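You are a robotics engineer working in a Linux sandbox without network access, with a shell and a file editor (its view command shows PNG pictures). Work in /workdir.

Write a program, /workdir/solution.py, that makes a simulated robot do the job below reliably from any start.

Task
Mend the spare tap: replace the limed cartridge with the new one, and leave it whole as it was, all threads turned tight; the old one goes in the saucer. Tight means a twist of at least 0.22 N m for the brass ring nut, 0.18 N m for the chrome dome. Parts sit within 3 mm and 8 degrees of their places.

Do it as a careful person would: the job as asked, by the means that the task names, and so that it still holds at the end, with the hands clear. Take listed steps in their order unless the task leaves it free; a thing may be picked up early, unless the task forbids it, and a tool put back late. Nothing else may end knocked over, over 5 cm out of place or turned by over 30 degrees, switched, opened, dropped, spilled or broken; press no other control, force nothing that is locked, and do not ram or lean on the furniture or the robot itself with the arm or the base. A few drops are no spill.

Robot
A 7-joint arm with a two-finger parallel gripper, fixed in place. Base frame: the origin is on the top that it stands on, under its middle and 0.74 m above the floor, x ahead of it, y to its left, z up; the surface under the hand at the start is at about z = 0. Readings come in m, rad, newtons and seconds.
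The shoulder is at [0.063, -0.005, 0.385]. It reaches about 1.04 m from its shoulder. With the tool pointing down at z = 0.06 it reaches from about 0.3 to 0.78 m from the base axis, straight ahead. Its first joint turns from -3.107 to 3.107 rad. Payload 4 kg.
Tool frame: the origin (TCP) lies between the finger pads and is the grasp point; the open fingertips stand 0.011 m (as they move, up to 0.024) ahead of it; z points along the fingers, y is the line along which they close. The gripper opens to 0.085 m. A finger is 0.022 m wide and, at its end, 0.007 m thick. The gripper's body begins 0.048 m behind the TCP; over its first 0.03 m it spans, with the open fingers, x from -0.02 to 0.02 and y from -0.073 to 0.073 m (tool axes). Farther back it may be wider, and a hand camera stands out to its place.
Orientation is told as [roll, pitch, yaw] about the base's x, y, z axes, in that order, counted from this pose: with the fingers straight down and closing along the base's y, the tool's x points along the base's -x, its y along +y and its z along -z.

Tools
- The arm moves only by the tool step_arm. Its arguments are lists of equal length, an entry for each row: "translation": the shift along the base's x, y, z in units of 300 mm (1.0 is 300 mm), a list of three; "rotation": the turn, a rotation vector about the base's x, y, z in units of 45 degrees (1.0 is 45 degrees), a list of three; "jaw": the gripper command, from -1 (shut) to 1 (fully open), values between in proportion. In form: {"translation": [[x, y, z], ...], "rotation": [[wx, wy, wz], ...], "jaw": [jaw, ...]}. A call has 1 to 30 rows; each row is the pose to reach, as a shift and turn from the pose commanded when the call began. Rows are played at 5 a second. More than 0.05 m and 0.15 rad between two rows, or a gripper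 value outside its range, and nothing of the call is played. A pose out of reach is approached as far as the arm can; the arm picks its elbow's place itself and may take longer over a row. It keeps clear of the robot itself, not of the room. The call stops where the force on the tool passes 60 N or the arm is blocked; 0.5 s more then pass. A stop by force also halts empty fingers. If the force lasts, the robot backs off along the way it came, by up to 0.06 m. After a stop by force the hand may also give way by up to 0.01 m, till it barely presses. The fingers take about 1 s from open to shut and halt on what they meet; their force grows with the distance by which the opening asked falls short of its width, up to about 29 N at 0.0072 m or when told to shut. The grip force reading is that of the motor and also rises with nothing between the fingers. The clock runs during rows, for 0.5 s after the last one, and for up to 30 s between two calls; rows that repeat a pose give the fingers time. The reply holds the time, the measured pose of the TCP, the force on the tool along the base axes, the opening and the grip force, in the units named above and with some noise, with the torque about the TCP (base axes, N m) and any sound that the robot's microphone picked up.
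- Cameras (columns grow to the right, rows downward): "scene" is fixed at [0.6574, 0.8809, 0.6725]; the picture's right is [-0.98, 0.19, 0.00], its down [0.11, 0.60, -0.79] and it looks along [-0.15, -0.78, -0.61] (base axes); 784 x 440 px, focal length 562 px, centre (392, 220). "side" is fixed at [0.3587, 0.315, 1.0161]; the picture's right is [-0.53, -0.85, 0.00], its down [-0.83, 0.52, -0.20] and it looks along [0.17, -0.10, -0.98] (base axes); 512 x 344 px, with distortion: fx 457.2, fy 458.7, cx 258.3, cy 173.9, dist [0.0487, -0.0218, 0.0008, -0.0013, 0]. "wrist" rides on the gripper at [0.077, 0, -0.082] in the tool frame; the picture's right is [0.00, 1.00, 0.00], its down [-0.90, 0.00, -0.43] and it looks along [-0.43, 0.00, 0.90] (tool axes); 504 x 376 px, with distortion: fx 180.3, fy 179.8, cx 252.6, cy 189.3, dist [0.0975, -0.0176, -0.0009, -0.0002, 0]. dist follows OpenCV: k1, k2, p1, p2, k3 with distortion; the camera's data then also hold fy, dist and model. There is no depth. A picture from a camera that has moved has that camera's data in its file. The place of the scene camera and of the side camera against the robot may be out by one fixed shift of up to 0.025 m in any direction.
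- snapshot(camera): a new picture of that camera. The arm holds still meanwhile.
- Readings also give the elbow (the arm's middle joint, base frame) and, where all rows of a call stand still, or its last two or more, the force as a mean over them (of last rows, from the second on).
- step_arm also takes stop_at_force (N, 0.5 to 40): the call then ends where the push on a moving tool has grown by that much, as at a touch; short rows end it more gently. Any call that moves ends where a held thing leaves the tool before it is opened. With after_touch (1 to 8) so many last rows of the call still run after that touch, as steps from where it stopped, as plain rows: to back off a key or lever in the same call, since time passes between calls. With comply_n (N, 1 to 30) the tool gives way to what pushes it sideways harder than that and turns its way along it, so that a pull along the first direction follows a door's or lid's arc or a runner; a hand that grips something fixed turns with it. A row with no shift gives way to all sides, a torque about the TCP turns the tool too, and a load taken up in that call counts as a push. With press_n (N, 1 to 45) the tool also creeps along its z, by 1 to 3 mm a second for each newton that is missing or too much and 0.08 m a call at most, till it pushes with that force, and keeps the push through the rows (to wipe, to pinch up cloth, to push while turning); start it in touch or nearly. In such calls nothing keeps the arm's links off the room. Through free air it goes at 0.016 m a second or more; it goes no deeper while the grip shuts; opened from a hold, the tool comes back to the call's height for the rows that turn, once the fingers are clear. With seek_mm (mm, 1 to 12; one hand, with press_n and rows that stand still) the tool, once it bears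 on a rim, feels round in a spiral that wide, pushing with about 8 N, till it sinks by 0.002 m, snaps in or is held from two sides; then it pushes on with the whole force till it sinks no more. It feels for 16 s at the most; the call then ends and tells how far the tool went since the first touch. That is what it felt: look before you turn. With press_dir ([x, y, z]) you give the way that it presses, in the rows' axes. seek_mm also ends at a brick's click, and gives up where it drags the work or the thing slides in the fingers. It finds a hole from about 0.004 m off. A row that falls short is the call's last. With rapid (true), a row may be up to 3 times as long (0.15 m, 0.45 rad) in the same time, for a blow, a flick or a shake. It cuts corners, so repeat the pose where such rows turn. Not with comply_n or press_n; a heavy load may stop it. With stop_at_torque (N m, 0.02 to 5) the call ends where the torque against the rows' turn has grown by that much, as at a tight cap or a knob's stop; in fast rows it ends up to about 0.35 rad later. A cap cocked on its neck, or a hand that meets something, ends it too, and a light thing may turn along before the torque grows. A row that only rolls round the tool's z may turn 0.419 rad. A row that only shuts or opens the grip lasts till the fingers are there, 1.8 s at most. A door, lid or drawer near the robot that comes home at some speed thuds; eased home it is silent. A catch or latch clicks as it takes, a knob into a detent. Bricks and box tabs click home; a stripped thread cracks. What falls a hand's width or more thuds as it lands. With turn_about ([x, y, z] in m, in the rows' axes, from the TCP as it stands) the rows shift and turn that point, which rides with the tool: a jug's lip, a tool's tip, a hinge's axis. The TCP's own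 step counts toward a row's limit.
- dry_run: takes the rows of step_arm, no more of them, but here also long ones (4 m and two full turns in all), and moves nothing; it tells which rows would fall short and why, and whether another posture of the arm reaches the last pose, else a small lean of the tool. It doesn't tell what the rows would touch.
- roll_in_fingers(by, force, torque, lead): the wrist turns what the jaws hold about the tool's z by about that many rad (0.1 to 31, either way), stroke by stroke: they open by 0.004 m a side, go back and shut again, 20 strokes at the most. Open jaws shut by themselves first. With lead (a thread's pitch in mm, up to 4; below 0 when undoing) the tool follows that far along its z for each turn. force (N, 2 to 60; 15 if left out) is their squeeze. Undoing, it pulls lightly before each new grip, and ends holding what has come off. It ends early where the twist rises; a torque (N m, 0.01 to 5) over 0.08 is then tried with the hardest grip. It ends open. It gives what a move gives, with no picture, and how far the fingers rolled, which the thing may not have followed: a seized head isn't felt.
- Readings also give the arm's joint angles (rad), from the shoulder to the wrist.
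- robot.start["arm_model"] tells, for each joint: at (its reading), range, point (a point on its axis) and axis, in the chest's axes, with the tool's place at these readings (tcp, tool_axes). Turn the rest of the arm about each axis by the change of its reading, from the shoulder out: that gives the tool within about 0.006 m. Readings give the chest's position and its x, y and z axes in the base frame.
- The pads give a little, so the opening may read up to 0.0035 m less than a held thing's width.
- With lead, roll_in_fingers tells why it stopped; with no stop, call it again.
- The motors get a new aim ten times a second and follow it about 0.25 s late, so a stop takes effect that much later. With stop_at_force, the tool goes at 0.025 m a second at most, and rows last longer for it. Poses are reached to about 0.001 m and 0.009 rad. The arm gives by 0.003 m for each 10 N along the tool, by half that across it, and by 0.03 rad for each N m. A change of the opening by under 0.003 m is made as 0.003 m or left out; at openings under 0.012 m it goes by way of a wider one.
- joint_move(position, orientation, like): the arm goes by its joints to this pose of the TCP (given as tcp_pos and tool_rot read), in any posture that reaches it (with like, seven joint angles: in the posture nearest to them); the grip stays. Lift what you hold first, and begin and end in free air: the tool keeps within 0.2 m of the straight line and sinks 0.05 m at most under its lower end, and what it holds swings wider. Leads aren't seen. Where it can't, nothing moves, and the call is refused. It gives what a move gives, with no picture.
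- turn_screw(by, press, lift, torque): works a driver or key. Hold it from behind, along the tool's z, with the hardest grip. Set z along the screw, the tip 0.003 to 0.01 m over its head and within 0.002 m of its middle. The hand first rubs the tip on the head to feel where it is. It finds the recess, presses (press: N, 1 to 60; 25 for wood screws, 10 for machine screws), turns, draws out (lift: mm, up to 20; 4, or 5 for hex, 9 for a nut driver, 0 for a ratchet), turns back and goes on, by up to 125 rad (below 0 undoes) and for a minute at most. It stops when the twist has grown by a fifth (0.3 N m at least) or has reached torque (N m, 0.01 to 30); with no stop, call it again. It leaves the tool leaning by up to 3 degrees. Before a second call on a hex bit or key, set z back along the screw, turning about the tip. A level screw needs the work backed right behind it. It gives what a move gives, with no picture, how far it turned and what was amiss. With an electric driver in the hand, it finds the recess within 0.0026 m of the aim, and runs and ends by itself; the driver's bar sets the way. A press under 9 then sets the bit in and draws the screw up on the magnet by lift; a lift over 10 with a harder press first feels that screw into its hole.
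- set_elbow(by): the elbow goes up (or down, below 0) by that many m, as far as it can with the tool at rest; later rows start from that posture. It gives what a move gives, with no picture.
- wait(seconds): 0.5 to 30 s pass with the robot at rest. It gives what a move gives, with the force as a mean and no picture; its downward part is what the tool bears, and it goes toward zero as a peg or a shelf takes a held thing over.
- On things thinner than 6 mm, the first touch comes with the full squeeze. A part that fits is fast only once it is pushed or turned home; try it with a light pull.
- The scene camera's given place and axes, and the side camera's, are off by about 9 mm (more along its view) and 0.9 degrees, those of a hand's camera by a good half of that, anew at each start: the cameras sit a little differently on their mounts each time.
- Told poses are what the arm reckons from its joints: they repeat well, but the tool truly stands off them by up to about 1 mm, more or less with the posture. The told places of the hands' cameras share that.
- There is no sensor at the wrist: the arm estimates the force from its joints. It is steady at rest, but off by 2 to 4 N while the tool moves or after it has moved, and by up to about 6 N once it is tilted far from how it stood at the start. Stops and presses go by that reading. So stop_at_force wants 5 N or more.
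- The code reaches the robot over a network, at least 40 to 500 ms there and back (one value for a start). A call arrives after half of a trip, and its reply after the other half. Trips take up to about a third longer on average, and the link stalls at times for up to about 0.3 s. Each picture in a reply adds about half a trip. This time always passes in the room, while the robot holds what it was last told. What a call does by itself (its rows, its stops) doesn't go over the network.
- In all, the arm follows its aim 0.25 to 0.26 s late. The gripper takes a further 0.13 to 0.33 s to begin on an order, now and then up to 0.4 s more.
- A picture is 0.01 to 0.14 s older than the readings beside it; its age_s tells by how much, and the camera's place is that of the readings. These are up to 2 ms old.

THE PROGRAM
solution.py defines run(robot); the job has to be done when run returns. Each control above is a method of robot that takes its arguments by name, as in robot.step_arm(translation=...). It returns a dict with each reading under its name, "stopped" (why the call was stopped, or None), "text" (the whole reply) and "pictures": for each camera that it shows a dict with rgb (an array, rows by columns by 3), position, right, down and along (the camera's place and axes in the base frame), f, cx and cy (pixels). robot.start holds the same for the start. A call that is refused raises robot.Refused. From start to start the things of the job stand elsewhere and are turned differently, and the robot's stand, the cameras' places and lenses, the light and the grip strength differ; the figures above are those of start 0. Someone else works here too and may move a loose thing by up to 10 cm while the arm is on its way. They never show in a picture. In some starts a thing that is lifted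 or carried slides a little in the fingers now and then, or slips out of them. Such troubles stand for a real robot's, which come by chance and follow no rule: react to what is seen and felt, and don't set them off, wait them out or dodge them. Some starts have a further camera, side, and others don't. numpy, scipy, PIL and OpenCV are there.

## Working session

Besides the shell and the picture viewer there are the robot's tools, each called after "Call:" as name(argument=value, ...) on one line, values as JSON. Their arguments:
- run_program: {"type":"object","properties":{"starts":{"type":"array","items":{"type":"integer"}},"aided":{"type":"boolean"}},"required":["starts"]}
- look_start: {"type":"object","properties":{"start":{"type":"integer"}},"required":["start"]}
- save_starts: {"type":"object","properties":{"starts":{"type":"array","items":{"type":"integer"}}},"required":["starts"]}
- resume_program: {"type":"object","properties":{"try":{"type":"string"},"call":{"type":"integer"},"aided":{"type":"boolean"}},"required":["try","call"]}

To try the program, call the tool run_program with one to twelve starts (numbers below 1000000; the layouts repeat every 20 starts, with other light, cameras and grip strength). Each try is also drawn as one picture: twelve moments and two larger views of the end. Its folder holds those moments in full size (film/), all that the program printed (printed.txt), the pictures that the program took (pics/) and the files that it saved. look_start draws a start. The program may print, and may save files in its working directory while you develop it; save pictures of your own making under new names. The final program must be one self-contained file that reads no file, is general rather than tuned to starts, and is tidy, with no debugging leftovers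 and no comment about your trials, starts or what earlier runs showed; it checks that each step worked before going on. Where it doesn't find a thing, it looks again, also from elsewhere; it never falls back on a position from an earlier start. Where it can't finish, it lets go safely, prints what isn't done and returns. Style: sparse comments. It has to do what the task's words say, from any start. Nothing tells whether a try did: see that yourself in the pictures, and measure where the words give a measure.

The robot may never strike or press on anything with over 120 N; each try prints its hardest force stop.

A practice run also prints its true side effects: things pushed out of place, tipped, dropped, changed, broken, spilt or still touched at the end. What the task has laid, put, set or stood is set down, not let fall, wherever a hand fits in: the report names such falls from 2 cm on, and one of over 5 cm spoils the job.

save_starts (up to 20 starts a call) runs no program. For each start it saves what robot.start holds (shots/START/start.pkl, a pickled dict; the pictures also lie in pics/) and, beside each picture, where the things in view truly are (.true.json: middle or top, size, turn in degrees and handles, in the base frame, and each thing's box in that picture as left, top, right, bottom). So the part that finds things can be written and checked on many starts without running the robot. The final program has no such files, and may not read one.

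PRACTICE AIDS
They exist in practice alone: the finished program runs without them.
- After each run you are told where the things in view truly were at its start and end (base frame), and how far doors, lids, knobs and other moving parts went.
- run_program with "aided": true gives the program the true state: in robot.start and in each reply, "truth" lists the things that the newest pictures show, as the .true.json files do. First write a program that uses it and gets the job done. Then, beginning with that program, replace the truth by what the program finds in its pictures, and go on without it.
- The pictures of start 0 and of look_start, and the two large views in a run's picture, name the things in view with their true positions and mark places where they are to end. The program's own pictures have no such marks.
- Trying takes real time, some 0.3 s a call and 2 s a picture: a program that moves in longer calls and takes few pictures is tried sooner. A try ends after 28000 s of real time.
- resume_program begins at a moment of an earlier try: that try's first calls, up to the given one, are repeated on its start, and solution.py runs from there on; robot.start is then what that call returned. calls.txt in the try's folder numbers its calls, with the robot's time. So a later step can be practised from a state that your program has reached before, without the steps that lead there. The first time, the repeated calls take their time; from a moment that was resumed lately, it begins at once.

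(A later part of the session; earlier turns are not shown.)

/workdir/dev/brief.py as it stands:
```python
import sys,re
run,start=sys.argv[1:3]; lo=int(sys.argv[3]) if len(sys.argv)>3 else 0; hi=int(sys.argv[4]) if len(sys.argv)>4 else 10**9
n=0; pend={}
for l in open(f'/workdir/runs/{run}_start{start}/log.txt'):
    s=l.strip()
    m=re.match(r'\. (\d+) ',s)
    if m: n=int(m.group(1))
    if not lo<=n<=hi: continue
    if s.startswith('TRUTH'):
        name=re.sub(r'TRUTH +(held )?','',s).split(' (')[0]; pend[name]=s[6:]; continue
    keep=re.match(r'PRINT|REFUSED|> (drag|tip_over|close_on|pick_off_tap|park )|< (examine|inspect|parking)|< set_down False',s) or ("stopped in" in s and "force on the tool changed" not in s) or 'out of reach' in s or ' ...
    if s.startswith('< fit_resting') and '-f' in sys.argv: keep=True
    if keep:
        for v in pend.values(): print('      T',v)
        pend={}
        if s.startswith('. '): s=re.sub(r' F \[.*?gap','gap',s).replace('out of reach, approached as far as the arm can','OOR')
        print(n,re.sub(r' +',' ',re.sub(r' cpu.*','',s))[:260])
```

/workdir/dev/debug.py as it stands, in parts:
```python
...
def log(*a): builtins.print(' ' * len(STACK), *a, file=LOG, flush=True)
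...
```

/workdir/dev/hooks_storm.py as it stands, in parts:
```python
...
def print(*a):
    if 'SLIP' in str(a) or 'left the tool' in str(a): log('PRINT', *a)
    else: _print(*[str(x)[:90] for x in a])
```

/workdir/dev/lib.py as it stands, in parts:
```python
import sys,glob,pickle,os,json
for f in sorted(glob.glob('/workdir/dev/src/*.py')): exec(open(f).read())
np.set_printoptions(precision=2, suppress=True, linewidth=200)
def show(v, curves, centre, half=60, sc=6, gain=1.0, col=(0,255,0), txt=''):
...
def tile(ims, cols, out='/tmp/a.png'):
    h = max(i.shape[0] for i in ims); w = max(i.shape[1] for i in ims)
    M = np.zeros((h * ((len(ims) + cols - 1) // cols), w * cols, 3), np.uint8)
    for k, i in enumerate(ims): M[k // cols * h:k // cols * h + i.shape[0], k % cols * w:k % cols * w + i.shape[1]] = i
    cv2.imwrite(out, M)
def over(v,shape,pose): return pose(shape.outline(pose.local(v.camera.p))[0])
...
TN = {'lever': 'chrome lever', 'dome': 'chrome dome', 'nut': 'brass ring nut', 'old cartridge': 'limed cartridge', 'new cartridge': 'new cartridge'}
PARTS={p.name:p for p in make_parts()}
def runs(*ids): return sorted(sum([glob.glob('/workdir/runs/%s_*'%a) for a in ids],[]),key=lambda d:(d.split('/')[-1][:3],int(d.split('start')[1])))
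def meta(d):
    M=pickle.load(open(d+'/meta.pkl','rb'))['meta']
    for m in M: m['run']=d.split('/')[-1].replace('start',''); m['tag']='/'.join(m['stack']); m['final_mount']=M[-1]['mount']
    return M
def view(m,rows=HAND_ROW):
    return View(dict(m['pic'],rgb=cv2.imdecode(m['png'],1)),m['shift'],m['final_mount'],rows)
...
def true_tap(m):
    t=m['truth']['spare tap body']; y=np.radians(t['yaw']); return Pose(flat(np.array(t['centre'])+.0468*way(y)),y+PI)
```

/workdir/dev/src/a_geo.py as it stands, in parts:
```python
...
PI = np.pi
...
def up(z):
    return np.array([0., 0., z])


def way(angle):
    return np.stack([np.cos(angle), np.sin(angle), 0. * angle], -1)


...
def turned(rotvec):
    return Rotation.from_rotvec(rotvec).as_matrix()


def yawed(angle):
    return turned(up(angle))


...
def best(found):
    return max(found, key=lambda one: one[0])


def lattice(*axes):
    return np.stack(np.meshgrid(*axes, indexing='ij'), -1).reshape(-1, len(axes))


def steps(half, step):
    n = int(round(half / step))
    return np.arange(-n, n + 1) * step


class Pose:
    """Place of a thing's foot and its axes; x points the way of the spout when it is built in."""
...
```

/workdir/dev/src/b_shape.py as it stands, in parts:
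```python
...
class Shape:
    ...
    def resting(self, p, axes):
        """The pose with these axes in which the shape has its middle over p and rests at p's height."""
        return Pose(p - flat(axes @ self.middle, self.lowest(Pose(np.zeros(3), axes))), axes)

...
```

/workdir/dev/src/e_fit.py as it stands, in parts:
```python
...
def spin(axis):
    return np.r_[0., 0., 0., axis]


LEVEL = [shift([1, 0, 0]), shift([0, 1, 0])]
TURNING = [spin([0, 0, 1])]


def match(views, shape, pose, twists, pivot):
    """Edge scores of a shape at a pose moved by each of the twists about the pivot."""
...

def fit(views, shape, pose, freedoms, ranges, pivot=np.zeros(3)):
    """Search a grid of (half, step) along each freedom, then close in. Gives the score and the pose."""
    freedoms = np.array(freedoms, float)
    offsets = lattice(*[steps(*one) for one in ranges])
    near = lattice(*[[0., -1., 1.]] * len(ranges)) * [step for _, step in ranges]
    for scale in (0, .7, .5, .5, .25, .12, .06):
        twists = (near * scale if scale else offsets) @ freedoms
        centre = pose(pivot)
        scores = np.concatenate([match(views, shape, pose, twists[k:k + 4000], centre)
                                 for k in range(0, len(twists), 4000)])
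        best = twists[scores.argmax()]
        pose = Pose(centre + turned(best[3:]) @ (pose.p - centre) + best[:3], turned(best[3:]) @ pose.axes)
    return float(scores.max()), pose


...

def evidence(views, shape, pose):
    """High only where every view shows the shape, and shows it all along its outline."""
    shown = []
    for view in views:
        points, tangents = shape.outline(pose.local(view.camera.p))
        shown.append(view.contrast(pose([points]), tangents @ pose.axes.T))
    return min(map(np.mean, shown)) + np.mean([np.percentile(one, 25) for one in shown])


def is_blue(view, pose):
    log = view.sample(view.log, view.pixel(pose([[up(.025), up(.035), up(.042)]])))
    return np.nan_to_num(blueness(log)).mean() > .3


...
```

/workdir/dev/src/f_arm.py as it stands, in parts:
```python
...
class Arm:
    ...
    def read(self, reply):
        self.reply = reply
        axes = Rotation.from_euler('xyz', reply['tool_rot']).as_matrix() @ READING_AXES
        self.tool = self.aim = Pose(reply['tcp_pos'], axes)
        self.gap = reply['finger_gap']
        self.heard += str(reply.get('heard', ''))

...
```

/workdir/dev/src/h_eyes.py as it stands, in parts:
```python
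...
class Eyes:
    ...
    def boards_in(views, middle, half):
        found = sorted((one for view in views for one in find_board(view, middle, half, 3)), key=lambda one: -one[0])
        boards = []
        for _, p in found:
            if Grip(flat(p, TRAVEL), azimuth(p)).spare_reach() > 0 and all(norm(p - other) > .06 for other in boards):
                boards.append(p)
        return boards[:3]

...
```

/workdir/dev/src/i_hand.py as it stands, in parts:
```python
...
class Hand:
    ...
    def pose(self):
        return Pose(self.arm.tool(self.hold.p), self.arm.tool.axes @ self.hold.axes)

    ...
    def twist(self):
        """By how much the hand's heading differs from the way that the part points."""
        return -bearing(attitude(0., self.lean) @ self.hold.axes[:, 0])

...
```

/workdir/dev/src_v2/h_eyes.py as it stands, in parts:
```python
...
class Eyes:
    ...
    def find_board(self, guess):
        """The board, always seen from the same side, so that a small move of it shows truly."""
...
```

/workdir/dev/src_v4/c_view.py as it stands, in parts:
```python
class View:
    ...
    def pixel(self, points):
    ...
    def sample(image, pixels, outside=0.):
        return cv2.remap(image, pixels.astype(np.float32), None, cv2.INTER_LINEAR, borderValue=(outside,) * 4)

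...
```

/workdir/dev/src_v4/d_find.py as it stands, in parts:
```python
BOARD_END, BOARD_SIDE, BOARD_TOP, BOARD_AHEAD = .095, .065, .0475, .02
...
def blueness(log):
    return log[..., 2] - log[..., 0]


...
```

View /workdir/runs/034_start82/film.png

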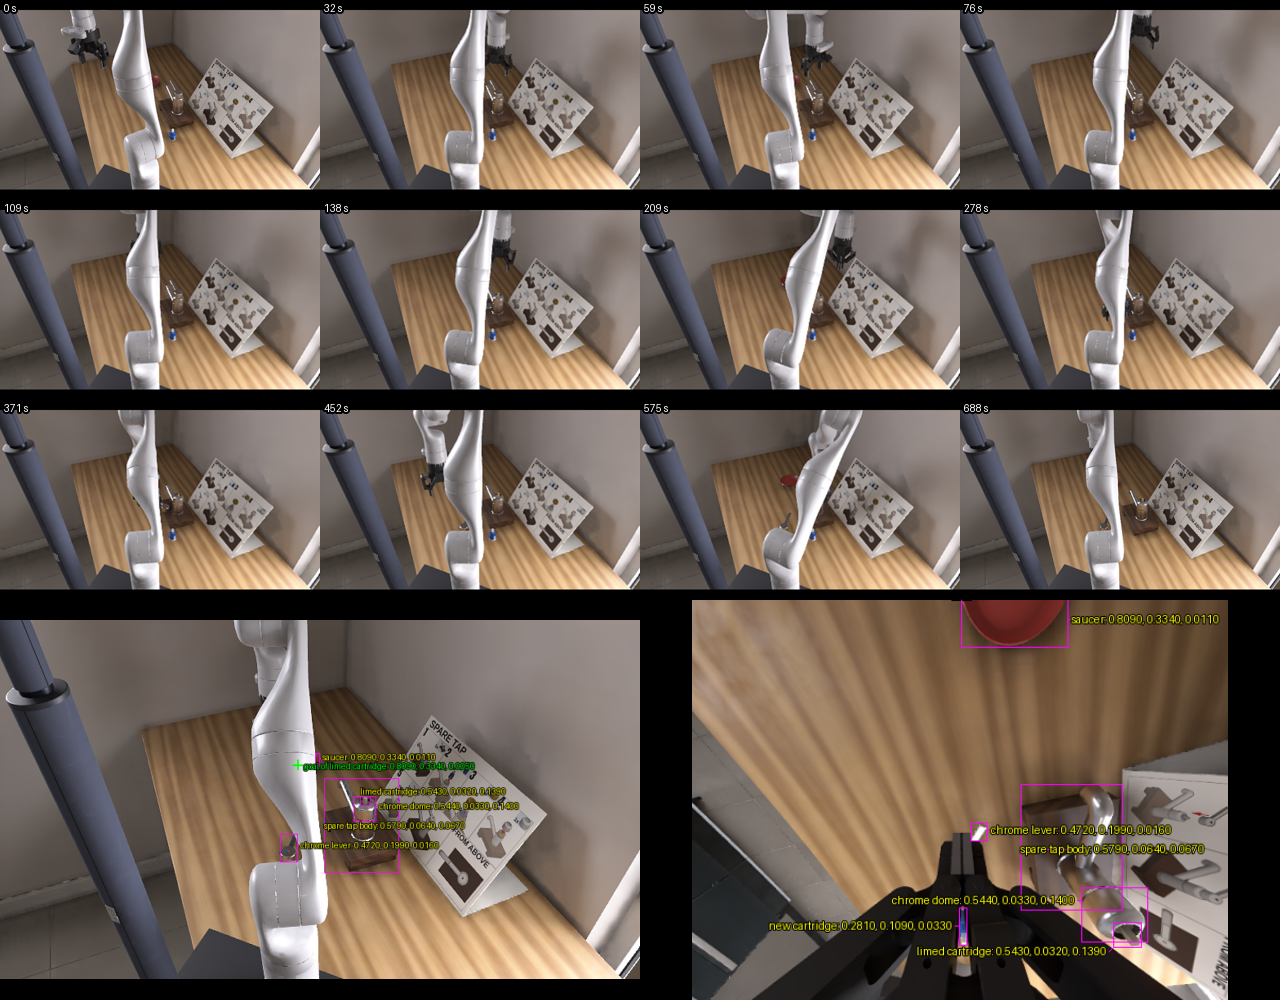

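```bash
cd /workdir; sed -n 1440,1490p runs/034_start80/log.txt | grep -v "step_arm\|joint_move" | cut -c1-200
```

```text
 TRUTH held limed cartridge ([0.393, 0.272, 0.033], -20.0, 0)
  pic 115
  pic 116
  pic 117
 > fetch ( old cartridge)
  > search ( old cartridge)
   > examine ( [0.393 0.272 0.   ])
    pic 118
    pic 119
    pic 120
    < fit_resting (1.0726 P(0.3523 0.2560 0.0000 y163.0 t0)) cpu 21.4
    < fit_resting (0.5340 P(0.3661 0.2382 0.0265 y157.3 t90)) cpu 5.0
    < fit_resting (0.5964 P(0.3499 0.2546 0.0195 y-174.2 t180)) cpu 4.6
    < fit_resting (0.7078 P(0.3905 0.2718 0.0000 y-0.7 t0)) cpu 5.6
    < fit_resting (0.7078 P(0.3905 0.2718 0.0000 y-0.7 t0)) cpu 5.3
   < examine lever cpu 42.0
   pic 121
   pic 122
   pic 123
   > examine ( [0.4743 0.2375 0.    ])
```

```bash
cd /workdir; python3 dev/brief.py 034 87 60 900 -f | cut -c1-200 | head -60;  python3 dev/brief.py 034 88 60 200 -f | cut -c1-200 | head -30
```

```text
60 > close_on ( lever G(0.4701 0.2388 0.1810 h1.02 l0.00 o0.067 b0.00) 0.0380)
      T held chrome lever ([0.528, 0.051, 0.017], 50.0, 152)
      T  spare tap leaflet ([0.57, -0.07, 0.133], -130.0, 0)
      T  brass ring nut ([0.47, 0.239, 0.134], -122.0, 0)
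      T  limed cartridge ([0.469, 0.238, 0.139], -122.0, 0)
98 < fit_resting (0.9390 P(0.5542 0.0779 0.0244 y-126.7 t176))
98 < fit_resting (0.4615 P(0.5575 0.0949 0.0170 y-123.5 t90))
98 < examine lever
98 > drag ( G(0.5409 0.0833 0.0480 h-0.44 l1.00 o0.000 b0.00) G(0.4815 0.0918 0.0480 h-0.44 l1.00 o0.000 b0.00))
104 . 104 step_arm t 232.0 [0.541, 0.083, 0.2401]gap 0.0 q7 0.209 el -0.06 OOR: row 8 (row 8: joint 4 at its end (1 is at the shoulder); short by 0.005 m and 0.052 rad)
104 PRINT fetch: the move was stopped (out of reach)
118 < fit_resting (0.8641 P(0.5527 0.0762 0.0244 y-126.5 t176))
118 < fit_resting (0.4529 P(0.5596 0.0946 0.0170 y-129.6 t90))
118 < examine lever
118 > drag ( G(0.5394 0.0816 0.0480 h-0.45 l1.00 o0.000 b0.00) G(0.4800 0.0901 0.0480 h-0.45 l1.00 o0.000 b0.00))
124 . 124 step_arm t 300.8 [0.5397, 0.0811, 0.2397]gap 0.0 q7 0.478 el -0.12 OOR: row 8 (row 8: joint 4 at its end (1 is at the shoulder); short by 0.005 m and 0.052 rad)
124 PRINT fetch: the move was stopped (out of reach)
138 < fit_resting (0.9050 P(0.5522 0.0762 0.0244 y-126.1 t176))
138 < fit_resting (0.4500 P(0.5543 0.0971 0.0170 y-110.6 t90))
138 < examine lever
138 > close_on ( lever G(0.5534 0.0830 0.0284 h1.34 l-0.45 o0.062 b0.00) 0.2350)
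      T  chrome lever ([0.53, 0.051, 0.012], 57.0, 176)
      T  spare tap leaflet ([0.573, -0.073, 0.133], -131.0, 0)
146 PRINT fetch: the fingers met something over the lever
60 > close_on ( lever G(0.4902 0.2904 0.1810 h0.16 l0.00 o0.067 b0.00) 0.0380)
      T  chrome lever ([0.625, 0.35, 0.044], 174.0, 92)
      T  brass ring nut ([0.49, 0.291, 0.134], -171.0, 0)
      T  limed cartridge ([0.489, 0.291, 0.139], -171.0, 0)
101 < fit_resting (0.6947 P(0.5828 0.3041 0.0205 y8.6 t90))
101 < fit_resting (0.7123 P(0.5949 0.3204 0.0680 y-177.3 t90))
101 < fit_resting (0.5185 P(0.5842 0.3276 0.0170 y94.6 t90))
101 < fit_resting (0.5416 P(0.5969 0.3682 0.0645 y-81.4 t90))
121 < fit_resting (0.5268 P(0.5498 0.2543 0.0205 y15.4 t90))
121 < fit_resting (0.5057 P(0.5254 0.2604 0.0719 y-4.4 t176))
121 < fit_resting (0.3441 P(0.5182 0.2669 0.0170 y-17.3 t90))
121 < fit_resting (0.4138 P(0.5238 0.2858 0.0645 y-109.0 t90))
133 < fit_resting (0.6244 P(0.6804 0.3173 0.0205 y-164.7 t90))
133 < fit_resting (0.4600 P(0.6134 0.2992 0.0170 y97.2 t90))
143 < fit_resting (0.4907 P(0.5259 0.2554 0.0244 y-2.0 t176))
143 < fit_resting (0.5037 P(0.4845 0.2930 0.0475 y1.1 t0))
143 < fit_resting (0.3778 P(0.4610 0.2876 0.0170 y-36.9 t90))
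143 < fit_resting (0.4645 P(0.4826 0.2259 0.0475 y5.6 t0))
143 > pick_off_tap ( lever)
146 > close_on ( lever G(0.4900 0.2909 0.1840 h0.16 l0.00 o0.085 b0.00) 0.0380)
156 > close_on ( lever G(0.4900 0.2909 0.1830 h0.16 l0.00 o0.085 b0.00) 0.0380)
165 PRINT fetch: the lever was not found
189 < fit_resting (0.6537 P(0.5905 0.3020 0.0205 y8.2 t90))
189 < fit_resting (0.5619 P(0.6115 0.3009 0.0680 y-173.9 t90))
189 < fit_resting (0.4913 P(0.5857 0.3012 0.0170 y94.5 t90))
189 < fit_resting (0.5213 P(0.5598 0.3434 0.0645 y-82.8 t90))
199 < fit_resting (0.4663 P(0.5167 0.2378 0.0205 y-15.0 t90))
199 < fit_resting (0.4656 P(0.4930 0.2825 0.0719 y-0.1 t176))
199 < fit_resting (0.3456 P(0.5017 0.2198 0.0170 y74.0 t90))
199 < fit_resting (0.4135 P(0.4616 0.2778 0.0645 y-6.8 t90))
```

```bash
cd /workdir; grep -n "pic \|> examine" runs/034_start88/log.txt | sed -n 18,34p | tr -s ' ' | tr '\n' ';'; echo; grep -n "pic \|> examine" runs/034_start87/log.txt | sed -n 18,34p | tr -s ' ' | tr '\n' ';'
```

```text
99: pic 18;129: pic 19;133: pic 20;137: pic 21;140: > examine ( [0.622 0.352 0. ]);143: pic 22;156: pic 23;159: pic 24;168: pic 25;170: pic 26;173: pic 27;174: > examine ( [0.558 0.2669 0. ]);178: pic 28;181: pic 29;184: pic 30;189: > examine ( [0.642 0.3709 0. ]);193: pic 31;
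99: pic 18;132: pic 19;136: pic 20;140: pic 21;143: > examine ( [0.528 0.051 0. ]);147: pic 22;151: pic 23;155: pic 24;174: > examine ( [0.5536 0.077 0. ]);177: pic 25;181: pic 26;185: pic 27;204: > examine ( [0.5521 0.0753 0. ]);207: pic 28;211: pic 29;215: pic 30;
```

```bash
cd /workdir; cat > /tmp/s.py <<'E'
exec(open('/workdir/dev/lib.py').read())
ims=[]
for s,ks in ((88,(22,23,24)),(87,(22,23,24))):
    M=meta('runs/034_start%d'%s)
    for k in ks:
        m=M[k-1]; v=view(m); c=np.array(m['truth']['chrome lever']['centre'])
        ims.append(show(v,[],c,half=80,sc=3,gain=1.2))
tile(ims,3)
E
python3 /tmp/s.py
```

```text
(no output)
```

View /tmp/a.png

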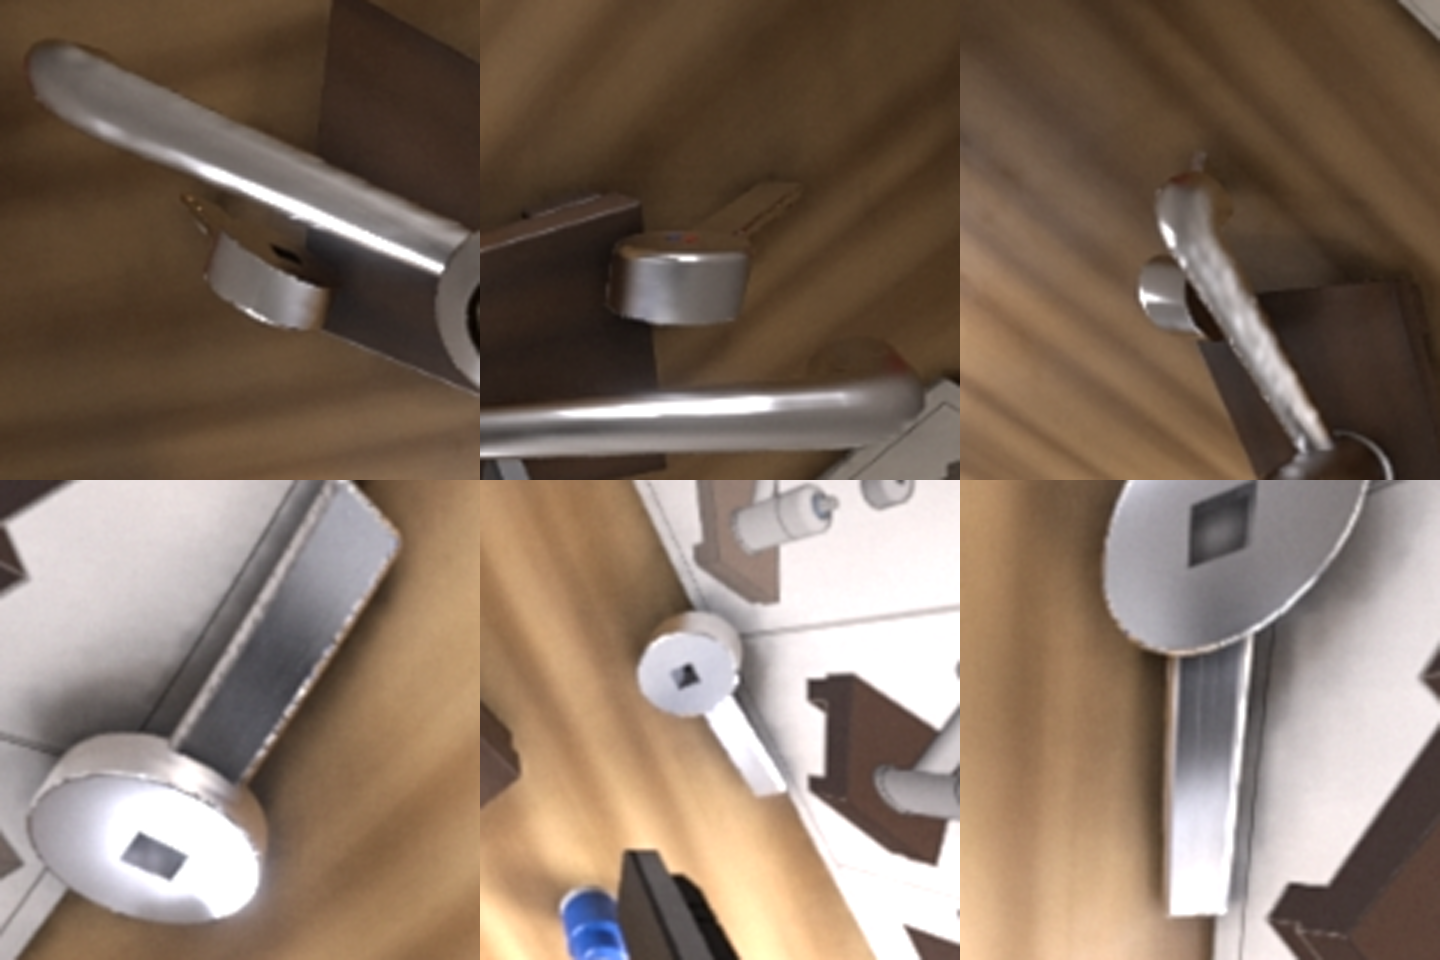

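```bash
cd /workdir; cat > dev/t3.py <<'E'
exec(open('/workdir/dev/lib.py').read())
import time
from multiprocessing import Pool
FREE=list(np.eye(6))
def perched(views, part, tap):
    shape=part.shape
    middle=tap.p+up(part.seat+.006)+shape.middle
    twists=lattice(steps(.018,.003),steps(.018,.003),steps(.012,.003),[0.],[0.],[0.])
    leans=(.3,.55)+((.85,1.15) if 'cart' in part.name else ())
    turns=[np.zeros(3)]+[l*way(a) for l in leans for a in np.arange(12)*PI/6]
    rough=[]
    for turn in turns:
      for yaw in (tap.yaw+steps(.4,.2) if part.has_handle else [tap.yaw]):
        axes=turned(turn)@yawed(yaw); pose=Pose(middle-axes@shape.middle,axes)
        s=match(views,shape,pose,twists,middle)
        rough.append((s.max(),Pose(pose.p+twists[s.argmax(),:3],axes)))
    return best(fit(views,shape,pose,FREE,[(0,.002)]*3+[(0,.1)]*3,shape.middle) for _,pose in sorted(rough,key=lambda o:-o[0])[:3])
def work(d):
    M=meta(d); out=[]; ims=[]
    groups=[]
    for m in M:
        if m['tag'].startswith(('ontap','bare')):
            if groups and groups[-1][-1]['n']==m['n']-1 and groups[-1][-1]['tag']==m['tag']: groups[-1].append(m)
            else: groups.append([m])
    for g in groups:
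        kind,name=g[0]['tag'].split(' ',1); part=PARTS[name]; views=[view(m) for m in g]
        tap=true_tap(g[0]); t=g[0]['truth'][TN[name]]; c=np.array(t['centre'])
        on=c[2]>.1 and kind=='ontap'
        t0=time.time(); s,pose=perched(views,part,tap); e=evidence(views,part.shape,pose)
        pts=pose(part.shape.points); mid=pose(part.shape.middle)
        out.append((name,bool(on),round(s,2),round(float(e),2),len(g),round(np.degrees(pose.tilt)),t.get('tilt'),np.round((mid-c)*1000).astype(int).tolist() if on else round(mid[2],3),d[-2:],g[0]['n'],round(time.time()-t0)))
    return out
if __name__=='__main__':
    R=sum(Pool(2).map(work,runs('034')),[])
    for r in sorted(R,key=lambda r:(r[0],r[1],r[3])): print(*r)
E
OMP_NUM_THREADS=1 timeout 570 python3 dev/t3.py > /tmp/t3.txt; awk '{k=$1 $2 $3; print}' /tmp/t3.txt | cut -c1-80 | paste - - | column -t -s$'\t' | head -70
```

```text
bash: column: command not found
```

```bash
cd /workdir; cut -c1-70 /tmp/t3.txt | sed 's/cartridge //; s/True/T/; s/False/F/; s/, /,/g' | paste - - - | head -70
```

```text
dome F 0.68 0.66 3 3 0 0.136 84 61 4	dome F 0.65 0.67 3 2 0 0.132 89 64 3	dome F 0.68 0.72 3 3 0 0.133 90 67 3
dome F 0.68 0.73 3 2 0 0.128 83 89 4	dome F 0.74 0.83 3 5 0 0.135 80 70 4	dome F 0.75 0.84 3 12 0 0.134 86 64 4
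dome F 0.78 0.84 3 3 0 0.133 91 61 3	dome T 1.23 1.79 3 0 0 [0,0,1] 89 33 3	dome T 1.27 1.79 3 34 33 [1,0,2] 89 57 3
dome T 1.24 1.8 3 17 16 [-1,-1,1] 83 38 4	dome T 1.27 1.83 3 1 0 [0,-1,0] 90 38 3	dome T 1.25 1.86 3 1 0 [0,-1,0] 82 39 4
dome T 1.25 1.87 3 0 0 [0,0,1] 89 41 3	dome T 1.28 1.87 3 1 0 [0,-1,0] 90 60 3	dome T 1.25 1.88 3 1 0 [0,-1,0] 83 62 4
dome T 1.34 1.9 3 33 32 [1,0,1] 89 49 3	dome T 1.31 1.95 3 19 18 [0,-2,-1] 83 30 4	dome T 1.33 2.02 3 36 33 [-1,-1,1] 86 41 4
dome T 1.28 2.09 3 34 31 [0,-1,0] 83 82 4	dome T 1.4 2.15 3 34 33 [0,0,1] 84 38 4	dome T 1.38 2.15 3 25 25 [1,-1,1] 90 46 3
dome T 1.49 2.2 3 33 31 [0,0,1] 84 54 3	dome T 1.4 2.2 3 33 32 [1,-1,0] 90 30 4	dome T 1.44 2.24 3 34 33 [0,0,1] 84 30 4
dome T 1.48 2.26 3 1 0 [0,-1,0] 80 63 4	dome T 1.47 2.28 3 0 0 [0,-1,1] 80 39 4	dome T 1.51 2.29 3 33 32 [0,0,1] 80 55 4
dome T 1.48 2.32 3 34 33 [-1,1,0] 86 57 4	dome T 1.44 2.33 3 23 24 [1,0,0] 84 46 4	dome T 1.54 2.5 3 35 33 [0,0,0] 86 33 4
dome T 1.63 2.52 3 33 32 [-1,0,0] 80 47 4	dome T 1.58 2.52 3 1 0 [0,1,1] 91 46 3	dome T 1.6 2.55 3 1 0 [0,1,1] 91 38 3
dome T 1.61 2.67 3 1 0 [0,1,1] 91 30 3	dome T 1.62 2.73 3 35 32 [0,-1,1] 86 49 4	dome T 1.71 2.82 3 21 20 [0,1,0] 91 54 3
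lever F 0.65 0.29 3 37 0 0.162 89 29 13	lever F 0.6 0.32 3 22 0 0.162 83 26 14	lever F 0.67 0.32 3 35 0 0.164 89 19 15
lever F 0.64 0.33 3 38 90 0.163 88 19 15	lever F 0.65 0.34 3 32 0 0.165 91 26 13	lever F 0.59 0.35 3 28 0 0.166 82 35 14
lever F 0.67 0.36 3 34 0 0.167 86 19 14	lever F 0.61 0.4 3 28 0 0.164 82 19 16	lever F 0.59 0.42 3 24 0 0.163 84 26 13
lever F 0.56 0.45 3 26 152 0.164 87 19 14	lever F 0.58 0.45 3 21 0 0.165 90 26 13	lever F 0.74 0.51 3 36 0 0.163 86 29 13
lever F 0.61 0.57 3 31 176 0.163 80 19 14	lever F 0.61 0.58 3 31 0 0.163 80 35 13	lever T 0.99 1.3 3 18 17 [-26,-23,10] 90 19 13
lever T 1.01 1.51 3 32 31 [-9,-31,17] 83 19 13	lever T 1.06 1.52 3 21 21 [-6,-34,13] 84 19 14	lever T 1.17 1.8 3 22 23 [-19,-27,13] 91 19 12
nut F 0.65 0.58 3 28 0 0.125 89 106 3	nut F 0.65 0.61 3 26 0 0.126 83 124 4	nut F 0.69 0.62 3 18 0 0.128 90 102 3
nut F 0.71 0.64 3 1 0 0.133 84 96 3	nut F 0.77 0.7 3 20 0 0.126 86 99 4	nut F 0.82 0.72 3 19 0 0.138 91 96 3
nut F 0.79 0.73 3 22 0 0.125 80 111 4	nut T 0.8 0.89 3 8 0 [0,2,4] 89 84 3	nut T 0.81 0.91 3 5 0 [0,1,6] 89 76 3
nut T 0.77 0.95 3 8 0 [0,1,1] 89 68 3	nut T 0.78 0.98 3 1 0 [0,1,0] 89 99 3	nut T 0.88 1.03 3 8 0 [1,2,5] 84 89 3
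nut T 0.87 1.06 3 9 0 [-1,-2,3] 90 87 3	nut T 0.91 1.11 3 7 0 [1,2,2] 84 73 4	nut T 0.92 1.18 3 3 0 [0,1,-1] 80 96 4
nut T 0.92 1.21 3 5 0 [0,2,-1] 80 74 4	nut T 0.89 1.21 3 3 0 [0,0,0] 80 88 4	nut T 0.91 1.21 3 6 0 [-1,-1,2] 83 101 3
nut T 0.99 1.27 3 8 0 [1,0,4] 91 81 3	nut T 1.01 1.28 3 11 0 [1,0,4] 91 65 3	nut T 0.99 1.36 3 6 0 [0,-1,0] 86 76 4
nut T 0.99 1.4 3 6 0 [0,-1,0] 86 84 4	nut T 1.05 1.45 3 17 18 [0,-1,0] 83 93 4	nut T 1.01 1.48 3 5 0 [0,-1,1] 86 92 4
nut T 1.08 1.48 3 19 20 [1,0,1] 90 71 3	nut T 1.0 1.52 3 6 0 [0,-1,0] 86 68 4	nut T 1.08 1.54 3 14 13 [0,0,-1] 90 95 3
nut T 1.2 1.64 3 21 20 [1,0,-1] 90 79 3	nut T 1.13 1.65 3 21 21 [0,0,1] 84 65 3	nut T 1.22 1.65 3 19 19 [-1,0,0] 91 73 3
nut T 1.09 1.7 3 22 21 [-1,-1,0] 83 117 3	nut T 1.14 1.76 3 20 19 [0,0,0] 83 109 3	nut T 1.14 1.76 3 21 21 [0,0,-1] 91 89 3
nut T 1.25 1.8 3 18 18 [0,0,0] 80 104 4	nut T 1.28 1.92 3 22 21 [0,0,0] 84 81 3	old F 0.76 0.48 3 22 0 0.132 84 130 6
old F 0.71 0.59 3 31 0 0.135 83 177 7	old F 0.73 0.62 3 9 0 0.131 90 127 6	old F 0.68 0.63 3 5 0 0.131 89 125 6
old F 0.7 0.64 3 18 0 0.131 86 124 6	old F 0.7 0.67 3 47 0 0.134 91 115 6	old F 0.79 0.73 3 27 0 0.138 80 115 7
old T 0.64 0.47 3 24 54 [-12,17,-18] 86 111 7	old T 0.72 0.57 3 18 33 [-4,-14,-25] 90 106 6	old T 0.77 0.68 3 63 62 [1,2,-1] 84 100 6
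old T 0.72 0.75 3 13 10 [1,0,-3] 89 118 6	old T 0.81 0.91 3 45 48 [1,-1,0] 84 117 6	old T 0.94 0.91 3 68 71 [1,1,0] 90 114 5
old T 0.85 1.09 3 56 59 [0,2,-1] 83 128 6	old T 0.85 1.12 3 30 31 [1,1,-2] 89 110 6	old T 0.91 1.22 3 17 17 [1,1,-1] 86 103 6
old T 1.02 1.49 3 40 41 [0,1,-2] 83 164 6	old T 1.15 1.68 3 1 0 [1,3,-1] 91 100 5	old T 1.15 1.75 3 7 10 [1,2,-2] 91 108 5
```

```bash
cd /workdir; cp -r dev/src dev/src_v5; ls dev; cat dev/t2.py | head -40; cat dev/hooks_storm.py
```

```text
aided1.py
brief.py
build.sh
debug.py
events.py
examset.pkl
exp1.py
exp2.py
exp3.py
exp4.py
exp5.py
exp6.py
geo.py
hooks.py
hooks_drill.py
hooks_storm.py
lib.py
lib0.py
lib1.py
mkset.py
mont.py
pics.py
scores.py
src
src_v1
src_v2
src_v3
src_v4
src_v5
t1.py
t2.py
t3.py
t_change.py
t_hold.py
t_lever.py
t_rest.py
t_shapes.py
exec(open('/workdir/dev/lib.py').read())
S=pickle.load(open('dev/examset.pkl','rb'))
S=[o for o in S if abs(o['score']-o['logged'])<.06]; BB={}
for o in S:
    if o['run'] not in BB:
        m=pickle.load(open(o['run']+'/meta.pkl','rb')); b=Bench.__new__(Bench); b.tap=Pose(*m['tap']); b.saucer=Pose(m['saucer']); b.bare=m['bare']; b.middle=m['middle']; b.parts=[]; BB[o['run']]=b
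    b=BB[o['run']]; pose=Pose(o['p'],o['axes']); pts=pose(PARTS[o['name']].shape.points[::5])
    o['board']=past_corner(b.beside_board(pts),pts[:,2]-BOARD_TOP).min(); o['body']=(norm((pts-b.tap.p)[:,:2])-.027).min(); o['bare']=b.bare_at(pose(up(.01)))
    o['support']=b.beside_board(pose(up(.01))) if pts[:,2].min()>.04 else -1
    o['geo']=o['board']>-.005 and o['body']>-.005 and o['bare']>0 and o['support']<.005
    o['ev']=o['per'].min()+o['cov'][:,0].mean()
for name in PARTS:
    t=sorted([o for o in S if o['name']==name and o['ok']],key=lambda o:o['ev']); f=sorted([o for o in S if o['name']==name and not o['ok']],key=lambda o:-o['ev'])
    d=lambda o:'%.2f%s%s'%(o['ev'],"'"*(3-len(o['pics'])),'' if o['geo'] else 'G')
    print(name,'T',*map(d,t[:14]),'| geo-rejected true',[(o['run'][-11:],o['board'].round(3),o['body'].round(3),o['bare'],o['support']) for o in t if not o['geo']])
    print('   F',*[d(o)+'(%.0f)'%(o['dist']*100) for o in f[:26]])
f=sorted([o for o in S if not o['ok'] and o['geo'] and o['ev']>.6 and o['dist']<1],key=lambda o:-o['ev']); seen=[]; ims=[]
t=sorted([o for o in S if o['ok'] and o['name']=='lever'],key=lambda o:o['ev'])[:4]
for o in f+t:
    if any(r==o['run'] and norm(p-o['p'])<.02 and n==len(o['pics']) for r,p,n in seen): continue
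    seen.append((o['run'],o['p'],len(o['pics']))); M=meta(o['run']); pose=Pose(o['p'],o['axes']); v=view(M[o['pics'][-1]-1])
    ims.append(show(v,[over(v,PARTS[o['name']].shape,pose)[::2]],pose(up(.01)),half=70,sc=2,gain=1.3,txt='%s %s %.2f n%d %s'%(o['run'][-11:].replace('start',''),o['name'],o['ev'],len(o['pics']),o['ok'])))
tile(ims[:15],5)
before(Hand, 'let_go', extra_look('recover'))
# --- emulated slips all through the job
SLIP = dict(left=None, rng=None, n=0, P=.3, most=6)
def arm_slip(hand):
    if SLIP['rng'] is None: SLIP['rng'] = np.random.default_rng(int(hand.arm.robot.start['pictures']['wrist']['rgb'].sum()) + SEED)
    r = SLIP['rng']
    high = hand.arm.height > .1
    SLIP['left'] = r.uniform(.0 if high else .1, .45 if high else .65) if r.random() < SLIP['P'] and SLIP['n'] < SLIP['most'] else None
before(Hand, 'lift', arm_slip)
_play = Arm.play
def play(self, rows, **stops):
    hand = JOB[0].hand
    if SLIP['left'] is not None and hand.part and not hand.part.in_tap and not stops and self.opening == 0:
        cum = np.cumsum(norm(np.diff([self.aim.p] + [r.p for r in rows], axis=0)))
        k = int(np.searchsorted(cum, SLIP['left']))
        if k < len(rows) and k < 27:
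            SLIP['left'] = None; SLIP['n'] += 1
            rows = (list(rows) + [rows[-1]] * 3)[:k + 3]
            shifts, turns = self.offsets(rows)
            self.read(self.robot.step_arm(translation=(shifts / .3).tolist(), rotation=(turns / (PI / 4)).tolist(), jaw=[-1.] * k + [float(2 * (hand.width + .016) / .085 - 1)] * 3))
            _play(self, [self.aim] * 4)
            _, self.bank, pitch = Rotation.from_matrix(self.aim.axes @ POINTING_DOWN).as_euler('ZXY'); self.lean = -pitch
            raise Trouble('SLIP ' + hand.part.name)
        SLIP['left'] -= cum[-1]
    return _play(self, rows, **stops)
Arm.play = play
SEED = 0
_print = print
def print(*a):
    if 'SLIP' in str(a) or 'left the tool' in str(a): log('PRINT', *a)
    else: _print(*[str(x)[:90] for x in a])
```

```bash
cd /workdir; cat > /tmp/s.py <<'E'
exec(open('/workdir/dev/lib.py').read())
ims=[]
for d in runs('031')[:6]:
    M=meta(d)
    for tag in ('put_on new cartridge/find_tap','put_on nut/find_tap'):
        m=[m for m in M if m['tag'].startswith(tag)][0]; v=view(m); tap=true_tap(m)
        pts=tap([[up(.106+.05)+.009*way(a) for a in np.arange(8)*PI/4]]); pts2=tap([[up(.106+.035)+.015*way(a) for a in np.arange(8)*PI/4]])
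        b=[np.nanmean(blueness(v.sample(v.log,v.pixel(p)))) for p in (pts,pts2)]
        ims.append(show(v,[],tap.p+up(.15),half=40,sc=3,gain=1.2,txt='%.2f %.2f %d'%(*b,is_blue(v,Pose(tap.p+up(.106))))))
tile(ims,6)
E
python3 /tmp/s.py
```

```text
(no output)
```

View /tmp/a.png

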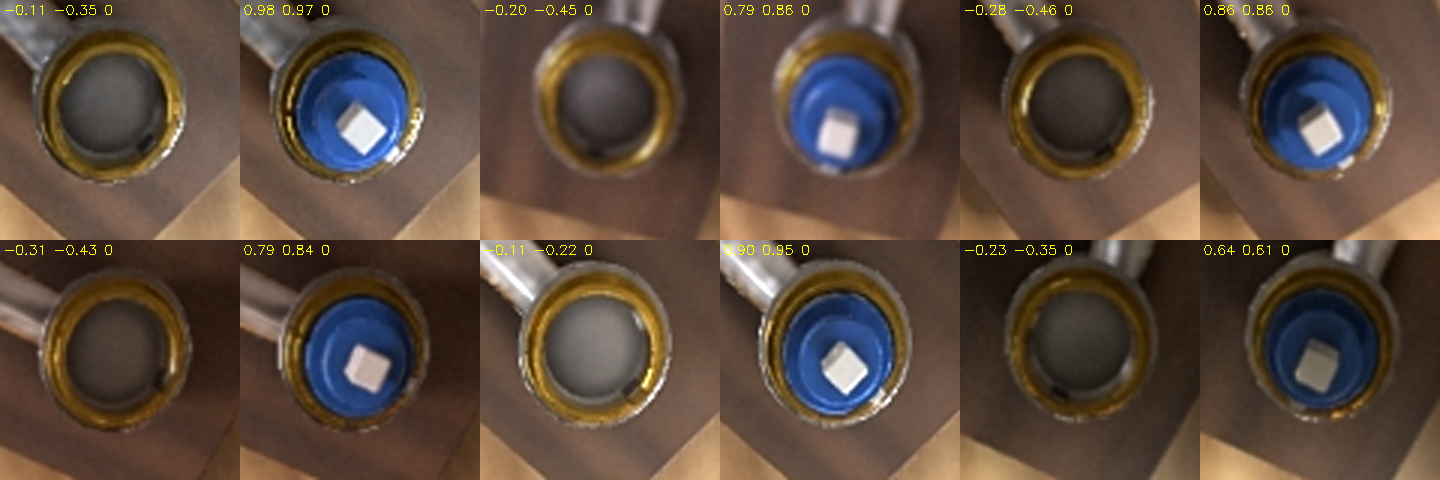

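```bash
cd /workdir; python3 - <<'E'
import re
def sub(f,a,b):
    s=open('dev/src/'+f).read(); assert s.count(a)==1,(f,a,s.count(a)); open('dev/src/'+f,'w').write(s.replace(a,b))
s=open('dev/src/e_fit.py').read()
a=s.index('def fit(views'); b=s.index('def evidence')
s=s[:a]+'''def twisted(pose, twist, pivot):
    centre, turn = pose(pivot), turned(twist[3:])
    return Pose(centre + turn @ (pose.p - centre) + twist[:3], turn @ pose.axes)


def fit(views, shape, pose, freedoms, ranges, pivot=np.zeros(3)):
    """Search a grid of (half, step) along each freedom, then close in. Gives the score and the pose."""
    offsets = lattice(*[steps(*one) for one in ranges])
    near = lattice(*[[0., -1., 1.]] * len(ranges)) * [step for _, step in ranges]
    for scale in (0, .7, .5, .5, .25, .12, .06):
        twists = (near * scale if scale else offsets) @ np.array(freedoms, float)
        scores = np.concatenate([match(views, shape, pose, twists[k:k + 4000], pose(pivot))
                                 for k in range(0, len(twists), 4000)])
        pose = twisted(pose, twists[scores.argmax()], pivot)
    return float(scores.max()), pose


def fit_among(views, shape, poses, twists, freedoms, ranges):
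    """Try each pose with each twist, and fit the three best. Gives the score and the pose."""
    rough = []
    for pose in poses:
        scores = match(views, shape, pose, twists, pose(shape.middle))
        rough.append((scores.max(), twisted(pose, twists[scores.argmax()], shape.middle)))
    return best(fit(views, shape, pose, freedoms, ranges, shape.middle) for _, pose in ranked(rough)[:3])


def fit_resting(views, part, p):
    """The best of all the ways in which a part can rest near p."""
    found = []
    for rest in part.rests:
        turns = part.has_handle or abs(rest[2, 2]) < .5
        poses = [part.shape.resting(p, yawed(yaw) @ rest) for yaw in np.arange(24 if turns else 1) * PI / 12]
        twists = lattice(steps(.045, .003), steps(.045, .003), [0.], [0.], [0.], steps(.087 * turns, .087))
        found.append(fit_among(views, part.shape, poses, twists, LEVEL + TURNING, [(.003, .0015)] * 2 + [(.09, .03)]))
    return best(found)


def fit_propped(views, lever, p):
    """The best of the ways in which the lever can lie near p with one end raised."""
    angles = lattice(np.arange(36) * PI / 18, [-.7, -.5, -.3, .35, .55, .75], np.arange(4) * PI / 2)
    poses = [lever.shape.resting(p, axes) for axes in Rotation.from_euler('ZYX', angles).as_matrix()]
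    twists = lattice(steps(.052, .004), steps(.052, .004), *[[0.]] * 4)
    return fit_among(views, lever.shape, poses, twists, *ANY_WAY)


def fit_perched(views, part, tap):
    """The best of the ways in which a part can hang on the tap."""
    middle = tap.p + up(part.seat + .006) + part.shape.middle
    tilts = (.3, .55, .85, 1.15) if 'cartridge' in part.name else (.3, .55)
    turns = [np.eye(3)] + [turned(tilt * way(k * PI / 6)) for tilt in tilts for k in range(12)]
    attitudes = [turn @ yawed(tap.yaw + yaw) for turn in turns for yaw in steps(.4 * part.has_handle, .2)]
    poses = [Pose(middle - axes @ part.shape.middle, axes) for axes in attitudes]
    twists = lattice(steps(.018, .003), steps(.018, .003), steps(.012, .003), *[[0.]] * 3)
    return fit_among(views, part.shape, poses, twists, *ANY_WAY)


'''+s[b:]
s=s.replace("TURNING = [spin([0, 0, 1])]\n","TURNING = [spin([0, 0, 1])]\nANY_WAY = np.eye(6), [(0., .002)] * 3 + [(0., .1)] * 3\n")
s=s.replace("pose([[up(.025), up(.035), up(.042)]])","pose([up(.035) + .012 * way(np.arange(8) * PI / 4)])")
open('dev/src/e_fit.py','w').write(s)
sub('a_geo.py','''def lattice(''','''def ranked(found):
    return sorted(found, key=lambda one: -one[0])


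def lattice(''')
sub('h_eyes.py',"found = sorted((one for view in views for one in find_board(view, middle, half, 3)), key=lambda one: -one[0])\n        boards = []\n        for _, p in found:","boards = []\n        for _, p in ranked(one for view in views for one in find_board(view, middle, half, 3)):")
E
cat > dev/t4.py <<'E'
exec(open('/workdir/dev/lib.py').read())
import time,re
from multiprocessing import Pool
def exams(d):
    out=[]; cur=None
    for l in open(d+'/log.txt'):
        m=re.match(r' *> examine \( \[ *(\S+) +(\S+)',l)
        if m: cur=(np.array([float(m[1]),float(m[2]),0]),[]); out.append(cur)
        m=re.match(r' *pic (\d+)',l)
        if m and cur: cur[1].append(int(m[1]))
        if 'fit_resting' in l: cur=None
    return [e for e in out if 2<=len(e[1])<=3]
def work(a):
    d,p,pics=a; M=meta(d); views=[view(M[k-1]) for k in pics]; part=PARTS['lever']
    t0=time.time(); s,pose=fit_propped(views,part,p); t=M[pics[0]-1]['truth']['chrome lever']
    return d[-2:],pics[0],p,round(s,2),round(float(evidence(views,part.shape,pose)),2),pose([.0365,0,.015]),round(np.degrees(pose.tilt)),t['centre'],t['tilt'],round(time.time()-t0)
if __name__=='__main__':
    J=[('runs/034_start88',*e) for e in exams('runs/034_start88')[:10]]+[('runs/034_start87',*e) for e in exams('runs/034_start87')[:2]]
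    for r in Pool(2).imap(work,J): print(*r,flush=True)
E
OMP_NUM_THREADS=1 timeout 570 python3 dev/t4.py
```

```text
88 22 [0.62 0.35 0.  ] 0.78 0.38 [0.57 0.33 0.03] 97 [0.622, 0.352, 0.045] 90 34
88 28 [0.56 0.27 0.  ] 0.53 0.28 [0.49 0.28 0.03] 95 [0.625, 0.35, 0.044] 92 34
88 31 [0.64 0.37 0.  ] 0.69 0.44 [0.58 0.32 0.04] 93 [0.625, 0.35, 0.044] 92 35
88 34 [0.51 0.27 0.  ] 0.48 0.29 [0.5  0.26 0.05] 41 [0.625, 0.35, 0.044] 92 35
88 41 [0.6  0.35 0.  ] 0.7 0.34 [0.6  0.32 0.04] 87 [0.625, 0.35, 0.044] 92 35
88 44 [0.53 0.26 0.  ] 0.56 0.25 [0.52 0.29 0.05] 39 [0.625, 0.35, 0.044] 92 35
88 47 [0.64 0.37 0.  ] 0.68 0.43 [0.57 0.33 0.04] 95 [0.625, 0.35, 0.044] 92 35
88 50 [0.58 0.27 0.  ] 0.47 0.05 [0.51 0.3  0.03] 43 [0.625, 0.35, 0.044] 92 35
88 71 [0.65 0.07 0.  ] 0.75 0.72 [0.64 0.08 0.  ] 28 [0.625, 0.35, 0.044] 92 36
88 74 [ 0.59 -0.03  0.  ] 1.16 1.23 [ 0.57 -0.01  0.03] 107 [0.625, 0.35, 0.044] 92 35
87 22 [0.53 0.05 0.  ] 1.13 1.32 [0.53 0.05 0.02] 174 [0.528, 0.051, 0.017] 152 36
87 25 [0.55 0.08 0.  ] 1.15 1.52 [0.53 0.05 0.01] 24 [0.528, 0.051, 0.017] 152 35
```

```bash
cd /workdir; cat > dev/t4b.py <<'E'
exec(open('/workdir/dev/t4.py').read().split("def work")[0])
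d='runs/034_start88'; M=meta(d); part=PARTS['lever']; ims=[]
E_=exams(d)
def work(e):
    p,pics=e; views=[view(M[k-1]) for k in pics]; out=[]
    for floor in (p,p+up(BOARD_TOP)):
        s,pose=fit_resting(views,part,floor); out.append((s,evidence(views,part.shape,pose),pose.p,pose.axes))
    return out
J=[E_[0],E_[4]]
for (p,pics),out in zip(J,Pool(2).map(work,J)):
    views=[view(M[k-1]) for k in pics]
    for s,e,pp,ax in out:
        pose=Pose(pp,ax); print(pics,round(s,2),round(e,2),pp)
    for v in views: ims.append(show(v,[over(v,part.shape,pose)[::2]],np.array([.61,.35,.05]),half=70,sc=3,gain=1.4))
tile(ims,3)
E
OMP_NUM_THREADS=1 timeout 570 python3 dev/t4b.py
```

```text
[22, 23, 24] 0.69 0.66 [0.58 0.3  0.02]
[22, 23, 24] 0.71 0.53 [0.59 0.32 0.07]
[41, 42, 43] 0.65 0.6 [0.59 0.3  0.02]
[41, 42, 43] 0.56 0.21 [0.61 0.3  0.07]
```

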